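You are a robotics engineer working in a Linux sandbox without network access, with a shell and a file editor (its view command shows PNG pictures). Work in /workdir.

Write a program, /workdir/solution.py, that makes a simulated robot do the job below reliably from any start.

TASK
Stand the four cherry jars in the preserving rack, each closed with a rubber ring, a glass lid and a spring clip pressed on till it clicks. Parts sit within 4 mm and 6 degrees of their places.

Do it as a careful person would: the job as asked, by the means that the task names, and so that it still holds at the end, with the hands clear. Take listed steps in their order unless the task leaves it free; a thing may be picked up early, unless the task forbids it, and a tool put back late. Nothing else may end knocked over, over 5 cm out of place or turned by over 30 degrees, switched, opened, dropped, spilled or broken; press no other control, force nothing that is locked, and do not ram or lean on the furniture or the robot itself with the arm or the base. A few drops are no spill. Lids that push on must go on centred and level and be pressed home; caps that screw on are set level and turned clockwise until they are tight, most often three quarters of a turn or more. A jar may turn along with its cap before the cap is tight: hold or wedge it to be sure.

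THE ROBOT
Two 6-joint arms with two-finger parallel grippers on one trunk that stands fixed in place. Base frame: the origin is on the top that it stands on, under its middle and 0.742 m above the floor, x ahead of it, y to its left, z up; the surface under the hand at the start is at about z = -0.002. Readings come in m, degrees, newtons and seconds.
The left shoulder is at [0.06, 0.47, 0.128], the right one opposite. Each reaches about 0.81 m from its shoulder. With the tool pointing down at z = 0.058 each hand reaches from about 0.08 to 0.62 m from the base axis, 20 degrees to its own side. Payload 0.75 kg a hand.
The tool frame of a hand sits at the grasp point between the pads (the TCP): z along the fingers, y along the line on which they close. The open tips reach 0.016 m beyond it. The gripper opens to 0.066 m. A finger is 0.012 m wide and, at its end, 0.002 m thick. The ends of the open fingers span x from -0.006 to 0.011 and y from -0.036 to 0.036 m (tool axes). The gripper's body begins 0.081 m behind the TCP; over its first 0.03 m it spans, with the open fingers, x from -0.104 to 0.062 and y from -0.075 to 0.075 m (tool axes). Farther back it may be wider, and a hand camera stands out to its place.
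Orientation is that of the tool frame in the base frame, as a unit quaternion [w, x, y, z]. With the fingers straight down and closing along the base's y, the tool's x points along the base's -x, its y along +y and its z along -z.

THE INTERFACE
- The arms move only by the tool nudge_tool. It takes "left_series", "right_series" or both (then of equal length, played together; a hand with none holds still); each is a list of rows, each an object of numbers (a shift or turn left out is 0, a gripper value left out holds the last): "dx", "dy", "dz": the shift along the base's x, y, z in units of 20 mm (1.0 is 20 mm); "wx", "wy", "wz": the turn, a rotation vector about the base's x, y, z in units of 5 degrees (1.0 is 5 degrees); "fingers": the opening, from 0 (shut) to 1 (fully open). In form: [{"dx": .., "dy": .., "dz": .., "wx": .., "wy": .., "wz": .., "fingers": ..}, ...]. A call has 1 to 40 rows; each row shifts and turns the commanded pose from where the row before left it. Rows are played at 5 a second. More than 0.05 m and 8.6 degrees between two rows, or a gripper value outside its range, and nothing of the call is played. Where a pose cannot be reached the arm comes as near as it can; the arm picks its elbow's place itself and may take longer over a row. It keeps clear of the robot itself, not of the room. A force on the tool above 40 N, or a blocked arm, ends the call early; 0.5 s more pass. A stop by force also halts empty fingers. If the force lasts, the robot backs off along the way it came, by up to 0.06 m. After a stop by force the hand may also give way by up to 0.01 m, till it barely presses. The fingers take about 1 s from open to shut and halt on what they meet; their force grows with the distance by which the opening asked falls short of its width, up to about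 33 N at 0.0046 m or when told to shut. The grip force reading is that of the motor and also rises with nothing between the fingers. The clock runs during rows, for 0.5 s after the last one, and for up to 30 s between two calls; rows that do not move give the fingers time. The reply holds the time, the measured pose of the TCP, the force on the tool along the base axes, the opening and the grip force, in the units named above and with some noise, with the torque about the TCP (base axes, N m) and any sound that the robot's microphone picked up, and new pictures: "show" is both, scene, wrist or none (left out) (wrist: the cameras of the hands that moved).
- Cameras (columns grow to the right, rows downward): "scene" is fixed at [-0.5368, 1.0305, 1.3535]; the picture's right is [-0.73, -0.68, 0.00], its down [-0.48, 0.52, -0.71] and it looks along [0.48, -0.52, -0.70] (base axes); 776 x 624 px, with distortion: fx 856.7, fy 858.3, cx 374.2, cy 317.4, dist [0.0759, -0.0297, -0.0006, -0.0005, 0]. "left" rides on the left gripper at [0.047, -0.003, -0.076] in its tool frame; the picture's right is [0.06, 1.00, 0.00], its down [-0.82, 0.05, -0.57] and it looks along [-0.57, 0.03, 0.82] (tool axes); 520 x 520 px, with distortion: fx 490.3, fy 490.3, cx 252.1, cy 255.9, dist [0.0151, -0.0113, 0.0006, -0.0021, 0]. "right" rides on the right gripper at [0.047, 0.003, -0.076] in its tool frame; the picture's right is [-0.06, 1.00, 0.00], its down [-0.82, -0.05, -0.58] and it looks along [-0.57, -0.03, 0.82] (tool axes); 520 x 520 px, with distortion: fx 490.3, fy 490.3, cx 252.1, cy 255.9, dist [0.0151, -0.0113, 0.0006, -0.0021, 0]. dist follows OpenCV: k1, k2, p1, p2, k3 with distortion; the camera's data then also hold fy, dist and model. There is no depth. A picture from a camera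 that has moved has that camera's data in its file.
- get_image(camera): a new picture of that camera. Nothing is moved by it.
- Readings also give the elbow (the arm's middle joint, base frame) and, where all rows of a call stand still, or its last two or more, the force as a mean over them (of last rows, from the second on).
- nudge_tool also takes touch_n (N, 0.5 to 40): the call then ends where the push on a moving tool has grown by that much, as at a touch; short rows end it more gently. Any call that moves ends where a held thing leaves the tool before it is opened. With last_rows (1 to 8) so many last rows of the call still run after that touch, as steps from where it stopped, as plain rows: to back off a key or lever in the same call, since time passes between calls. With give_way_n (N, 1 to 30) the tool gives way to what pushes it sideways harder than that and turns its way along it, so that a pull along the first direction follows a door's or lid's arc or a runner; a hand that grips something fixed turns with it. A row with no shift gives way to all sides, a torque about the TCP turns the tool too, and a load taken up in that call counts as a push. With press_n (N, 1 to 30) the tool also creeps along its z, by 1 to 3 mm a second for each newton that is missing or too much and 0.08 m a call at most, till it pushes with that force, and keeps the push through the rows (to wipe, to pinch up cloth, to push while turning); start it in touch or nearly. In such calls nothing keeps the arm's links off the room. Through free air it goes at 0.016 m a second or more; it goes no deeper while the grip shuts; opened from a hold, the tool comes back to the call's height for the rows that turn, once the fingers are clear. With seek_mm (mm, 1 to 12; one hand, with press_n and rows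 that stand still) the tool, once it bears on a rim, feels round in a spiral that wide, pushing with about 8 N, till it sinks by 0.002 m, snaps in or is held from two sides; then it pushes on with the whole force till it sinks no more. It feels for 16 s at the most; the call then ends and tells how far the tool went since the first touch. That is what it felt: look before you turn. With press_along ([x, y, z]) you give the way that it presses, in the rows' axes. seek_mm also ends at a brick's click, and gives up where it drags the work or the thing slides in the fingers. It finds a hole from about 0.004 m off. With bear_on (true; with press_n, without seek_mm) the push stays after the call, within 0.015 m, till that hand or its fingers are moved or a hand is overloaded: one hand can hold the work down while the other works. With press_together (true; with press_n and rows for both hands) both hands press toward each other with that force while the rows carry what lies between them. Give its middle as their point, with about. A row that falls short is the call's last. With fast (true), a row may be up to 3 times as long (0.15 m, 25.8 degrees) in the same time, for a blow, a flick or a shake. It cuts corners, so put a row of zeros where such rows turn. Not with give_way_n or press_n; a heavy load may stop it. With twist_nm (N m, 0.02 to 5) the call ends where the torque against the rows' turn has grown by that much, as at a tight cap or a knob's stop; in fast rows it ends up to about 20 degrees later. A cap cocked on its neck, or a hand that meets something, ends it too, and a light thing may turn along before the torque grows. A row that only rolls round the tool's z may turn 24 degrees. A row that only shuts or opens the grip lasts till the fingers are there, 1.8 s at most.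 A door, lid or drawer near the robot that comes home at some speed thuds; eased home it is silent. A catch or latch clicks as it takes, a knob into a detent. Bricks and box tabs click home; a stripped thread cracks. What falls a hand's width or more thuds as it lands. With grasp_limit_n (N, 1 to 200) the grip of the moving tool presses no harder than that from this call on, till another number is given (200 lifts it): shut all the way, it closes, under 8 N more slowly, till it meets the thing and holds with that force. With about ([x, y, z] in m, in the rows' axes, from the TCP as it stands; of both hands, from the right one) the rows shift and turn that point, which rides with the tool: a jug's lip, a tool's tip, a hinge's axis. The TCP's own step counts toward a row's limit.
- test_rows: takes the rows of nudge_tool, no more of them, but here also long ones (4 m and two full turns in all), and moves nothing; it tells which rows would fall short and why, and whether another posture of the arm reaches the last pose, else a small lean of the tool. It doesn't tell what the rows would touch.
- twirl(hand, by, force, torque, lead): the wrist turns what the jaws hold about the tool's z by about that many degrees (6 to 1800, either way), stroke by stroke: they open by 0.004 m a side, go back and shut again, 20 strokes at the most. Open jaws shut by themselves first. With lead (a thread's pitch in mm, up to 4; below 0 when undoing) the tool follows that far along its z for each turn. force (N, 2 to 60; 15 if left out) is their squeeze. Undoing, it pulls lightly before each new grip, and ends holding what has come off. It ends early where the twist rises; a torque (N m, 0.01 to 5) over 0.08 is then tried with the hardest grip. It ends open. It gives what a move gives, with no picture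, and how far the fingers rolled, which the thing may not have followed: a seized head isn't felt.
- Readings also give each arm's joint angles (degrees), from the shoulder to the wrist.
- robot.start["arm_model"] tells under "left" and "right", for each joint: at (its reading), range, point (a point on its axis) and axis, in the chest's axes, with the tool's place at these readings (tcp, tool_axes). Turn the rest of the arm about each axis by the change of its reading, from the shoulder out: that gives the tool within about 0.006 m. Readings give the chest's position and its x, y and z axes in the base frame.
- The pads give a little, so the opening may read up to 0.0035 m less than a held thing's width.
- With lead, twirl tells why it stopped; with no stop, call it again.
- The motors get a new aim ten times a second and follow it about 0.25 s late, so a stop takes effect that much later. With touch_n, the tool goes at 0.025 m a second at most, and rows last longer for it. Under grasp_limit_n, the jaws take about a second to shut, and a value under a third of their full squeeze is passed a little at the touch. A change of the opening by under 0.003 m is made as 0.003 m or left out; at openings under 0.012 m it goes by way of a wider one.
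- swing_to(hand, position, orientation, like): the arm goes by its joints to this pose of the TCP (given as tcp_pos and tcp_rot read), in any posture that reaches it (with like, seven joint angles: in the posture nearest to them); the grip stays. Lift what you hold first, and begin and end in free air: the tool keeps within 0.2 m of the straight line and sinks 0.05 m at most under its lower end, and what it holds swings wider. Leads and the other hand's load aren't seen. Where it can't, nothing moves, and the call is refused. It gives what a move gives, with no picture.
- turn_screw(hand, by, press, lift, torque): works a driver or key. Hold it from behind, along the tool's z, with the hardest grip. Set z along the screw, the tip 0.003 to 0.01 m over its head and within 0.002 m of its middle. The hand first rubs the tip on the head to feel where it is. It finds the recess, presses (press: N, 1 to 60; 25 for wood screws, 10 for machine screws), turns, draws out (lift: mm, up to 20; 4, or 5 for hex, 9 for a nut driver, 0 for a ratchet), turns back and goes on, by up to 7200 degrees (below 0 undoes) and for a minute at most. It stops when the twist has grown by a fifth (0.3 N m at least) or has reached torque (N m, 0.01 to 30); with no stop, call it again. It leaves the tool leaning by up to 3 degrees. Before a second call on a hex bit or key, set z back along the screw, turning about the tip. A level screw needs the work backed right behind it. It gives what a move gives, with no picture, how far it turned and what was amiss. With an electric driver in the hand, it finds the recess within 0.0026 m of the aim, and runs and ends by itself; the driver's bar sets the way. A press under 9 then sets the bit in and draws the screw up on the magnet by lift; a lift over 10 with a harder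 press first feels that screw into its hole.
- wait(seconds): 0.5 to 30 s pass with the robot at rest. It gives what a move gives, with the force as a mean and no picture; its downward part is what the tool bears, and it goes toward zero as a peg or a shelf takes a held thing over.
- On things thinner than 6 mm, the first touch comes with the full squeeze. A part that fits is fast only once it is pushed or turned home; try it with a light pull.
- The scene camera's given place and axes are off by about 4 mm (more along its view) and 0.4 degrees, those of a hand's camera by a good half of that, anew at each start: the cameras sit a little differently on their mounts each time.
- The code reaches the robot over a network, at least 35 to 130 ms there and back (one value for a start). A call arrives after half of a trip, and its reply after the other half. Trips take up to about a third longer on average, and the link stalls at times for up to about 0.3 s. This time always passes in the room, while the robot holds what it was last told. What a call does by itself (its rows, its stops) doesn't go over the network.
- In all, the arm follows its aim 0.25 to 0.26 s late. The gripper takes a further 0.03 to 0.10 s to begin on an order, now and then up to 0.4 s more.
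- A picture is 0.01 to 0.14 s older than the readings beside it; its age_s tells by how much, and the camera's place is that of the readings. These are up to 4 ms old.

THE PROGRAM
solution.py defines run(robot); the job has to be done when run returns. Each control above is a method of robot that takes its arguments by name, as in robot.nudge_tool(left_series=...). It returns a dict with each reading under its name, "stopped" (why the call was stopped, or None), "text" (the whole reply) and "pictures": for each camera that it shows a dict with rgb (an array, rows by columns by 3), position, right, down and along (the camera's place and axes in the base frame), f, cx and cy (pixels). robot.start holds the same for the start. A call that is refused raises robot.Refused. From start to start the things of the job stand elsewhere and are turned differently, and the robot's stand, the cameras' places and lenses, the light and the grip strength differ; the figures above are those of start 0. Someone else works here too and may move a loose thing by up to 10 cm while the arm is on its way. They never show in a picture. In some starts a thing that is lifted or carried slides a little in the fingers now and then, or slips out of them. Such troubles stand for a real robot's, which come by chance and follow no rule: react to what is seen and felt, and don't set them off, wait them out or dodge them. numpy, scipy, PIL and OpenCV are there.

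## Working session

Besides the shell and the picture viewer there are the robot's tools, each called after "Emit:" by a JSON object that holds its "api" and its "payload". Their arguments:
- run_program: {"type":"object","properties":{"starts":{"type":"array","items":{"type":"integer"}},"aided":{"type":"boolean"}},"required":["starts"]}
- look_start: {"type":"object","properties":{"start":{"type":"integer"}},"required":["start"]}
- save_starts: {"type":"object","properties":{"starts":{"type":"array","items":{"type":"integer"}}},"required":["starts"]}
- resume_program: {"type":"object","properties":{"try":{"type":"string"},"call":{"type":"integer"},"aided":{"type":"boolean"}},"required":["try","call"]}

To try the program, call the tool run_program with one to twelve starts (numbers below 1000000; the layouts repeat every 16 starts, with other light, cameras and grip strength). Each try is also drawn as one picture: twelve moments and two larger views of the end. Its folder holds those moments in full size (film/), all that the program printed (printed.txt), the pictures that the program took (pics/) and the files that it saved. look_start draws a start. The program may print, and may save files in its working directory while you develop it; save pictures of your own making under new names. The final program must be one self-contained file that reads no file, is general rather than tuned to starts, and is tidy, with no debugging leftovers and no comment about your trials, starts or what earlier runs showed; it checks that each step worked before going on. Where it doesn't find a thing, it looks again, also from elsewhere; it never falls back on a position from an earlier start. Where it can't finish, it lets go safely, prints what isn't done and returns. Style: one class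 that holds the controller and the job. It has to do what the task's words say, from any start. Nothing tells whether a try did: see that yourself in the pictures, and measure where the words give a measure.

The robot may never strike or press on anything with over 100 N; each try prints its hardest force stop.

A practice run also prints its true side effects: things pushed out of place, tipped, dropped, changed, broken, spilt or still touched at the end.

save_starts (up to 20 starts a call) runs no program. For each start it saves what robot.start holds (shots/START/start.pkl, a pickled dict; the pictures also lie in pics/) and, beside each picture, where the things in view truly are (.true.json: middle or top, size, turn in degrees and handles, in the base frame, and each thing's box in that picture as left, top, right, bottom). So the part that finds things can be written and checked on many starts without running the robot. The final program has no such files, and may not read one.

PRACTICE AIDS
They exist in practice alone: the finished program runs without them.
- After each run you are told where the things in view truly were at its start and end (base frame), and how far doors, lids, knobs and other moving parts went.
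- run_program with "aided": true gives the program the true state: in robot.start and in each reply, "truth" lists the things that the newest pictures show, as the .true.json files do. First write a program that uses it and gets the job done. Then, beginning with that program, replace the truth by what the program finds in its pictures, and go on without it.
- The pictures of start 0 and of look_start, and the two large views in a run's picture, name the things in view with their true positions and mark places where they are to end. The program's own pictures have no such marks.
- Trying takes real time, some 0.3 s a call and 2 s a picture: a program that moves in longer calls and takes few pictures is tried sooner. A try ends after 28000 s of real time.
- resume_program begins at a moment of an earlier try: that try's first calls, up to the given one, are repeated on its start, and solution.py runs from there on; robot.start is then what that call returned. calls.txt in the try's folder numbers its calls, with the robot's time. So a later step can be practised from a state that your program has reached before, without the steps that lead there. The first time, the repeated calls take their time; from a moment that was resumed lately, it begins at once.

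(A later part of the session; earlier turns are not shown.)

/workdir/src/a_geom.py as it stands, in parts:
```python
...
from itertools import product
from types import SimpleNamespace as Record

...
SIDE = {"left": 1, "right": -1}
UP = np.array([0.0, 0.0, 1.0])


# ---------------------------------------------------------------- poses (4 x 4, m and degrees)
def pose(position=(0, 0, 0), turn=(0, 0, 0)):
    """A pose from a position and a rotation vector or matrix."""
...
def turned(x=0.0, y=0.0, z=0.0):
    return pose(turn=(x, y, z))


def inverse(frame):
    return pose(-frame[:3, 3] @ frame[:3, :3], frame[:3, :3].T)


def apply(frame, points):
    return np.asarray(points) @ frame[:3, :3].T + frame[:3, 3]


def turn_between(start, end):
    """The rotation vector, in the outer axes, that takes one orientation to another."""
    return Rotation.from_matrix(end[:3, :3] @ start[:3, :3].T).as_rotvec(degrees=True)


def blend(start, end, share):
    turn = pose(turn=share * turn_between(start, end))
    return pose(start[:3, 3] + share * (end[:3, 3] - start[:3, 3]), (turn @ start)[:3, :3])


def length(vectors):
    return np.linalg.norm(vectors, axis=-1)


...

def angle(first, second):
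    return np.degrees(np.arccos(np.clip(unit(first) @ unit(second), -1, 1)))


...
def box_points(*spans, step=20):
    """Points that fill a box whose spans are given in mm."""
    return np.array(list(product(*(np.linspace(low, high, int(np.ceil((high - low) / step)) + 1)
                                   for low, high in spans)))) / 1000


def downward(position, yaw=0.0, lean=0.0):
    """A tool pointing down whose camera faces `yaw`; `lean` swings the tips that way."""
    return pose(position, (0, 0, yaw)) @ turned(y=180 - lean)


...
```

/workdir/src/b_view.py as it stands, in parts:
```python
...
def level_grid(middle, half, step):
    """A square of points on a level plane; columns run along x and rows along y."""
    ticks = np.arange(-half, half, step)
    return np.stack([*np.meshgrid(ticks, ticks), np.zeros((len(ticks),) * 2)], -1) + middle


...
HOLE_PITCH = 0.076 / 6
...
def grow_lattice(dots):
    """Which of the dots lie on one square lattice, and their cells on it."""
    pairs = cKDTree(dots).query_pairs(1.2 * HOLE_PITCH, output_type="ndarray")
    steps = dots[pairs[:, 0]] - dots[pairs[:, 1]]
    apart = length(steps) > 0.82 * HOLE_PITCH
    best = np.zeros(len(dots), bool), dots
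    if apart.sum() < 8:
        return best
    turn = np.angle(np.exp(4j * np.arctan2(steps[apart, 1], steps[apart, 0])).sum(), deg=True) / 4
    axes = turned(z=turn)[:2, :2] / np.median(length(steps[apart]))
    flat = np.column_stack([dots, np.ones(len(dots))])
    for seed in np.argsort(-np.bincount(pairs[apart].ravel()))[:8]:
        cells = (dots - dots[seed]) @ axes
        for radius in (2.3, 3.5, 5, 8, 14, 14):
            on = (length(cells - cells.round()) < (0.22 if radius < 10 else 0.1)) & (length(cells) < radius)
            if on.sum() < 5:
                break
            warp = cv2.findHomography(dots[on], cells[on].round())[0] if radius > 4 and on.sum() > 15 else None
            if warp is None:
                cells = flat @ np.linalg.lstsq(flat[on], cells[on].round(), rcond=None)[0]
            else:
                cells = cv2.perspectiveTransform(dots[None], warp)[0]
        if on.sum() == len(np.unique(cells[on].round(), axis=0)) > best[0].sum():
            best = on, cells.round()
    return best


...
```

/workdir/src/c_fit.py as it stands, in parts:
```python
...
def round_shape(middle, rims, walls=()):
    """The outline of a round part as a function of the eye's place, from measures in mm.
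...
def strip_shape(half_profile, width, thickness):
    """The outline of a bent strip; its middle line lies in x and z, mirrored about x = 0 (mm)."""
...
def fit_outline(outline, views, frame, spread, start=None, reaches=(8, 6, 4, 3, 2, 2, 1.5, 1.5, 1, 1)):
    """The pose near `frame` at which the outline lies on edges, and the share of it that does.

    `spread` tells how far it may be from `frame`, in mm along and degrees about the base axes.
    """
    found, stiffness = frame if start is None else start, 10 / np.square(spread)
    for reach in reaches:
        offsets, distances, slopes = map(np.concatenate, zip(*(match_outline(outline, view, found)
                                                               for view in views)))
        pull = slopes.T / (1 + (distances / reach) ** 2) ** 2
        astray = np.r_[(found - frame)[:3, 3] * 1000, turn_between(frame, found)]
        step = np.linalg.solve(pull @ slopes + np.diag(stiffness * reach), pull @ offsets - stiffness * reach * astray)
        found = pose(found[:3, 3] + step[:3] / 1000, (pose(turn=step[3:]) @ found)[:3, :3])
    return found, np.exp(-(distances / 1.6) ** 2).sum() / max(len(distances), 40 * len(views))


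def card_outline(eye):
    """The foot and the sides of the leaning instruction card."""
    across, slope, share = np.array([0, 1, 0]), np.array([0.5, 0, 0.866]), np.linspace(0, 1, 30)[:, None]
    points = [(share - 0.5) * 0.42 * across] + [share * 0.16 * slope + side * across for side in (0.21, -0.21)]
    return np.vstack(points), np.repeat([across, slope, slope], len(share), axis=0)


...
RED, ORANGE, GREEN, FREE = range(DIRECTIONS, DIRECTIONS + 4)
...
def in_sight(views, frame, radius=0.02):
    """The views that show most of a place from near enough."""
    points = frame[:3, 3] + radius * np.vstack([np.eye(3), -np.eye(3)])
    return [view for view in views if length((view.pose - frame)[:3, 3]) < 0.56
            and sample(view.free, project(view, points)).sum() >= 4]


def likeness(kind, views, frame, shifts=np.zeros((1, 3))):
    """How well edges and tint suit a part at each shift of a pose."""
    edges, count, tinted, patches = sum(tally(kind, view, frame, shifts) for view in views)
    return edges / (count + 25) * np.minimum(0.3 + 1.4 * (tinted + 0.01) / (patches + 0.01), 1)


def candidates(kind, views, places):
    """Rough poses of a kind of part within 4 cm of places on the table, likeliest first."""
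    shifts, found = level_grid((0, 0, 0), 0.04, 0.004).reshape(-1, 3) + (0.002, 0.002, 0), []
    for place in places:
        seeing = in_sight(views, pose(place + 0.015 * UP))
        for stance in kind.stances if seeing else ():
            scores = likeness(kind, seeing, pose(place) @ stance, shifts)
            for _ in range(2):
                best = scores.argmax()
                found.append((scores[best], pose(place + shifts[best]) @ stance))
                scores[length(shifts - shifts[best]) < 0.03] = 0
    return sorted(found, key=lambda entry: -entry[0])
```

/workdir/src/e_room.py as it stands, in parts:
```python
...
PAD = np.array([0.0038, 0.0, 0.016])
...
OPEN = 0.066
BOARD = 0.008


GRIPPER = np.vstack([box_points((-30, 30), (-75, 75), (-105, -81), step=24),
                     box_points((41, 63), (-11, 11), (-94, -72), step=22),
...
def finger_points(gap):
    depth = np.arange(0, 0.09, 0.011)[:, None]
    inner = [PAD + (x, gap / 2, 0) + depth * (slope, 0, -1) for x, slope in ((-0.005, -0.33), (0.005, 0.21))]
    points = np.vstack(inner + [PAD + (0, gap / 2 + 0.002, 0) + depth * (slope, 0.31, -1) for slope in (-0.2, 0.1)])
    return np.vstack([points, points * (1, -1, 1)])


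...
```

View /workdir/tmp/m.png

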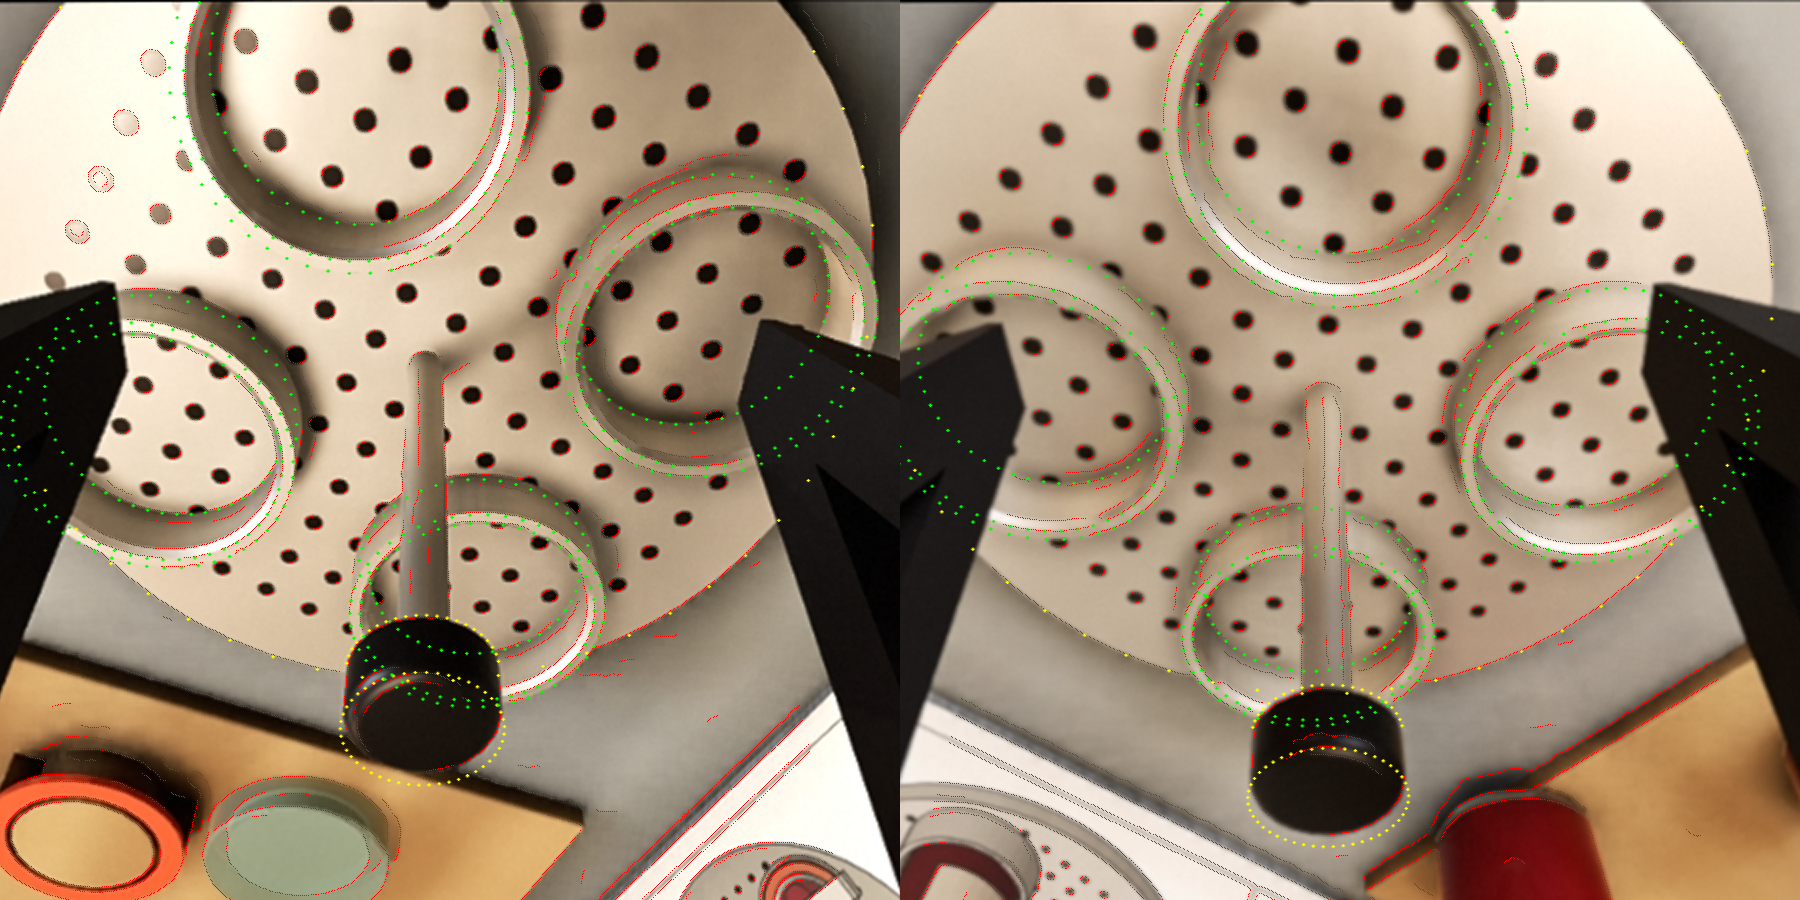

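```bash
cd /workdir && cp -r src /workdir/tmp/src_v0 && python3 - <<'E'
import re
def sub(f,a,b):
    s=open(f).read(); assert a in s,(f,a); open(f,'w').write(s.replace(a,b))
sub('src/e_room.py','(-0.005, -0.33), (0.005, 0.21)','(-0.005, -0.22), (0.005, 0.21)')
sub('src/e_room.py','BOARD = 0.008\n\n\n','BOARD = 0.008\nBACK = pose((0, 0, -0.04))\n')
sub('src/c_fit.py','np.minimum(0.3 + 1.4 * (tinted','np.minimum(0.15 + 1.7 * (tinted')
sub('src/c_fit.py','''def card_outline(eye):''','''def refine(outline, views, frame, spread, tries=24):
    """Like fit_outline, but the best of many fits from jolted poses."""
    best = fit_outline(outline, views, frame, spread)
    for jolt in CHANCE.normal(0, 0.5, (tries, 6)) * spread:
        start = moved(best[0], jolt)
        best = max(best, fit_outline(outline, views, frame, spread, start), key=itemgetter(1))
    return best


def joined_shape(pieces):
    """The outline of several shapes, each given with its pose in the whole."""
    def outline(eye):
        found = [(frame, *shape(apply(inverse(frame), eye))) for shape, frame in pieces]
        return (np.vstack([apply(frame, points) for frame, points, _ in found]),
                np.vstack([tangents @ frame[:3, :3].T for frame, _, tangents in found]))

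    return outline


def card_outline(eye):''')
sub('src/c_fit.py','found = pose(found[:3, 3] + step[:3] / 1000, (pose(turn=step[3:]) @ found)[:3, :3])','found = moved(found, step)')
sub('src/a_geom.py','''def blend(start''','''def moved(frame, step):
    """A pose shifted along (mm) and turned about (degrees) the outer axes."""
    return pose(frame[:3, 3] + step[:3] / 1000, (pose(turn=step[3:]) @ frame)[:3, :3])


def difference(start, end):
    """The step that `moved` needs to get from one pose to another."""
    return np.r_[(end - start)[:3, 3] * 1000, turn_between(start, end)]


def blend(start''')
sub('src/a_geom.py','''    turn = pose(turn=share * turn_between(start, end))
    return pose(start[:3, 3] + share * (end[:3, 3] - start[:3, 3]), (turn @ start)[:3, :3])''','''    return moved(start, share * difference(start, end))''')
sub('src/c_fit.py','astray = np.r_[(found - frame)[:3, 3] * 1000, turn_between(frame, found)]','astray = difference(frame, found)')
sub('src/a_geom.py','from types import','from operator import itemgetter\nfrom types import')
sub('src/a_geom.py','UP = np.array([0.0, 0.0, 1.0])\n','UP = np.array([0.0, 0.0, 1.0])\nCHANCE = np.random.default_rng(0)\n')
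sub('src/a_geom.py','''def angle(first''','''def apart(first, second):
    """The level distance between two poses."""
    return length((first - second)[:2, 3])


def angle(first''')
sub('src/b_view.py','''    apart = length(steps) > 0.82 * HOLE_PITCH
    best = np.zeros(len(dots), bool), dots
    if apart.sum() < 8:
        return best
    turn = np.angle(np.exp(4j * np.arctan2(steps[apart, 1], steps[apart, 0])).sum(), deg=True) / 4
    axes = turned(z=turn)[:2, :2] / np.median(length(steps[apart]))''','''    full = length(steps) > 0.82 * HOLE_PITCH
    best = np.zeros(len(dots), bool), dots
    if full.sum() < 8:
        return best
    turn = np.angle(np.exp(4j * np.arctan2(steps[full, 1], steps[full, 0])).sum(), deg=True) / 4
    axes = turned(z=turn)[:2, :2] / np.median(length(steps[full]))''')
sub('src/b_view.py','pairs[apart]','pairs[full]')
E
cat > src/f_parts.py <<'E'


# ---------------------------------------------------------------- the parts (measures in mm)

def circle(radius, height, count=12):
    return np.array([apply(turned(z=360 * k / count), (radius, 0, height)) for k in range(count)]) / 1000


def stances(rests, step):
    """Poses on a level top; a rest is the middle's height, the roll and the span of distinct yaws."""
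    return [pose((0, 0, height / 1000), (0, 0, yaw)) @ turned(x=roll)
            for height, roll, span in rests for yaw in np.arange(0, max(span, 1), step) - span / 2]


def grips(point, depth, leans, width, force, opening=66, yaw=0, cost=0.0):
    """Holds on a part that is `width` wide at `point`, which lies `depth` behind the fingertips."""
    return [Record(pose=downward(np.array(point) / 1000, yaw, lean) @ pose(depth / 1000 * UP - PAD),
                   width=width / 1000, opening=opening / 1000, force=force, cost=cost) for lean in leans]


ANY_WAY_ROUND = [turned(z=yaw) for yaw in range(0, 360, 15)]
JAR = Record(
    name="jar", tint=RED, tinted=np.vstack([circle(12, -15, 6), circle(12, 0, 6)]), longest=0.085, least=0.05,
    outline=round_shape(36.5, [(29, 64, 1, 1), (29, 58, 1, -1), (26.4, 52, 0, 0), (26.4, 58, 1, -1),
                               (25.4, 4.4, 1, -1), (24.5, 0, 0, -1), (18.5, 73, 0, 1)], [(25.4, 6, 26.4, 50)]),
    hull=np.vstack([circle(26, -36.5), circle(26, -5), circle(29, 27), circle(20, 36.5)]),
    posts=[(0, 0, -16, 29), (0, 0, 16, 30)], rests=[(36.5, 0, 0), (27, 86, 360)], step=12, turns=ANY_WAY_ROUND,
    grips=grips((0, 0, 24.5), 10, range(-60, 91, 10), 56, 200),
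    seat=36.5, hover=22, ledge=-20)
RING = Record(
    name="ring", tint=ORANGE, tinted=circle(25.3, 1.2), longest=0.085, least=0.25,
    outline=round_shape(1.2, [(28.5, 2.4, 1, 1), (22, 2.4, -1, 1), (28.5, 0, 1, -1), (22, 0, -1, -1)]),
    hull=np.vstack([circle(28.5, -1.2), circle(28.5, 1.2)]),
    posts=[(0, 0, 0, 29)], rests=[(1.2, 0, 0)], step=12, turns=ANY_WAY_ROUND,
    grips=(grips((0, 0, 0), 5, range(0, 41, 8), 56.5, 15)
           + grips((0, 0, 0), 1.5, (0,), 56.5, 15, cost=2)),
    seat=65.2, hover=14, ledge=-1.2)
LID = Record(
    name="lid", tint=GREEN, tinted=circle(14, 5), longest=0.085, least=0.2,
    outline=round_shape(6, [(29, 10.8, 1, 1), (28, 12, 1, 1), (29, 0, 1, -1), (22.3, 1, -1, -1),
                            (22.3, 6.6, -1, -1)], [(29, 1, 29, 10)]),
    hull=np.vstack([circle(29, -6), circle(29, 6)]),
    posts=[(0, 0, 0, 29)], rests=[(6, 0, 0)], step=12, turns=ANY_WAY_ROUND,
    grips=grips((0, 0, 1.5), 5, range(-16, 41, 8), 57, 15),
    seat=72.4, hover=13, ledge=-6)
CLIP = Record(
    name="clip", tint=FREE, tinted=np.zeros((1, 3)), longest=0.085, least=0.15,
    outline=strip_shape([(7, 10.7), (17.4, 13.3), (28.1, 13.3), (30.8, 9.8), (30.7, -8.7), (33.2, -13.6)], 14.2, 1.4),
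    hull=box_points((-33, 33), (-7, 7), (-14, 14), step=28),
    posts=[(x, 0, 2, 17) for x in (-22, 0, 22)], rests=[(14, 0, 180), (7, 90, 360), (14, 180, 180)], step=12,
    turns=[turned(), turned(z=180)],
    grips=(grips((0, 0, 10.7), 4.5, range(-40, 41, 10), 13, 20, opening=30)
           + grips((31, 0, -3), 5, (160, 180, 200), 13, 20, opening=30)
           + [grip for leg in (30.7, -30.7) for grip in
              grips((leg, -4, -2), 4, (54, 58, 75, 90), 1, 20, opening=22, yaw=90)
              + grips((leg, -4, 2), 4, (-126, -122, -90), 1, 20, opening=22, yaw=-90)]),
    seat=69.9, hover=28, ledge=9)
KINDS = (JAR, RING, LID, CLIP)
STAND = Record(hull=RING.hull, posts=[(0, 0, 0, 21), (20, 0, 0, 16), (-20, 0, 0, 16)], height=0.02)
CARD = Record(outline=card_outline, tint=FREE, tinted=np.zeros((1, 3)), longest=9, rests=[(0, 0, 36)], step=1.5)
PLATE = round_shape(0, [(97, 0, 1, 1), (97, 0, 1, 1), (10.3, 104.5, 1, 1), (11, 95, 1, -1)])
COLLAR = round_shape(0, [(30.4, 16, 1, 1), (28.6, 16, -1, 1), (27, 0, -1, -1), (30, 0, 1, -1)])


def posts_for(part):
    top = apply(part.pose, part.kind.hull)[:, 2].max()
    return [(*apply(part.pose, post[:3])[:2], post[3], top) for post in np.array(part.kind.posts) / 1000]


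def find_parts(kind, views, places, most):
    """Scores and poses of up to `most` and a few more parts of a kind near these places, best first."""
    tried, found, kept = [], [], []
    if kind is RING:
        places = [place + height * UP for place in places for height in (0, STAND.height)]
    for _, frame in candidates(kind, views, places):
        if len(tried) < 8 * most and sum(apart(frame, other) < 0.04 for other in tried) < 4:
            tried.append(frame)
    for frame in tried:
        seeing = in_sight(views, frame)
        if seeing:
            frame, share = fit_outline(kind.outline, seeing, frame, (15, 15, 6, 8, 8, 15))
            found.append((share * likeness(kind, seeing, frame)[0], frame))
    for score, frame in sorted(found, key=itemgetter(0), reverse=True):
        if all(apart(frame, other) > 0.035 for _, other in kept):
            kept.append((score, frame))
    return kept


def misplacement(kind, frame, seat):
    """How far a part is beside and above its seat (mm), and how far it is turned from it (degrees)."""
    turn = min(length(turn_between(seat @ way, frame)) for way in kind.turns) if kind is CLIP else 0
    return apart(frame, seat) * 1000, (frame - seat)[2, 3] * 1000, max(turn, angle(frame[:3, 2], UP))


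# ---------------------------------------------------------------- the controller and the job

GROUND_STEP = 0.004
GROUND = level_grid((0.3, 0, 0), 0.7, GROUND_STEP)
CALIBRATION_VIEWS = ((0.36, 0, 0, 0), (0.30, 40, 0, 0), (0.34, 75, 0, 20), (0.30, 40, -15, 25), (0.22, 0, 0, 0),
                     (0.42, 0, 20, 0), (0.34, 0, 5, -30), (0.30, -45, -10, -25), (0.36, -70, -5, -10),
                     (0.34, -20, 10, 25))
SURVEY_VIEWS = [(0.36, turn) for turn in (-82, -58, -34, -10, 14)] + [(0.15, turn) for turn in (20, -15, -50, -85)]
DETOUR = 12


E
python3 - <<'E'
def sub(f,a,b):
    s=open(f).read(); assert a in s,(f,a); open(f,'w').write(s.replace(a,b))
sub('/workdir/src/c_fit.py','for stance in kind.stances if seeing else ():','for stance in stances(kind.rests, kind.step) if seeing else ():')
sub('/workdir/src/c_fit.py','return sorted(found, key=lambda entry: -entry[0])','return sorted(found, key=itemgetter(0), reverse=True)')
E
tail -c 200 src/e_room.py | cat -A | tail -4; head -3 src/b_view.py; grep -n "sound\|heard" -r runs/008_start7/calls.txt | head -3; python3 -c "
import pickle; s=pickle.load(open('/workdir/shots/0/start.pkl','rb')); print(list(s))"; tail -5 runs/008_start7/calls.txt | cut -c1-300
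```

```text
    """Joint readings from first to last, three to a row."""$
    return list(np.linspace(first, last, 3 * int(max(abs(last - first) / (4, 4, 6, 8, 8, 8)) + 1) + 1))$
$
$
# ---------------------------------------------------------------- pictures

def make_view(picture):
['stopped', 'text', 'time', 'left_tcp_pos', 'left_tcp_rot', 'left_contact_force', 'left_moment', 'left_finger_gap', 'left_finger_force', 'left_joint angles', 'left_elbow', 'right_tcp_pos', 'right_tcp_rot', 'right_contact_force', 'right_moment', 'right_finger_gap', 'right_finger_force', 'right_joint angles', 'right_elbow', 'chest position', 'chest axes', 'pictures', 'arm_model']
347 353.1 s get_image
348 355.0 s nudge_tool
349 357.8 s nudge_tool
350 357.9 s get_image
351 360.8 s nudge_tool
```

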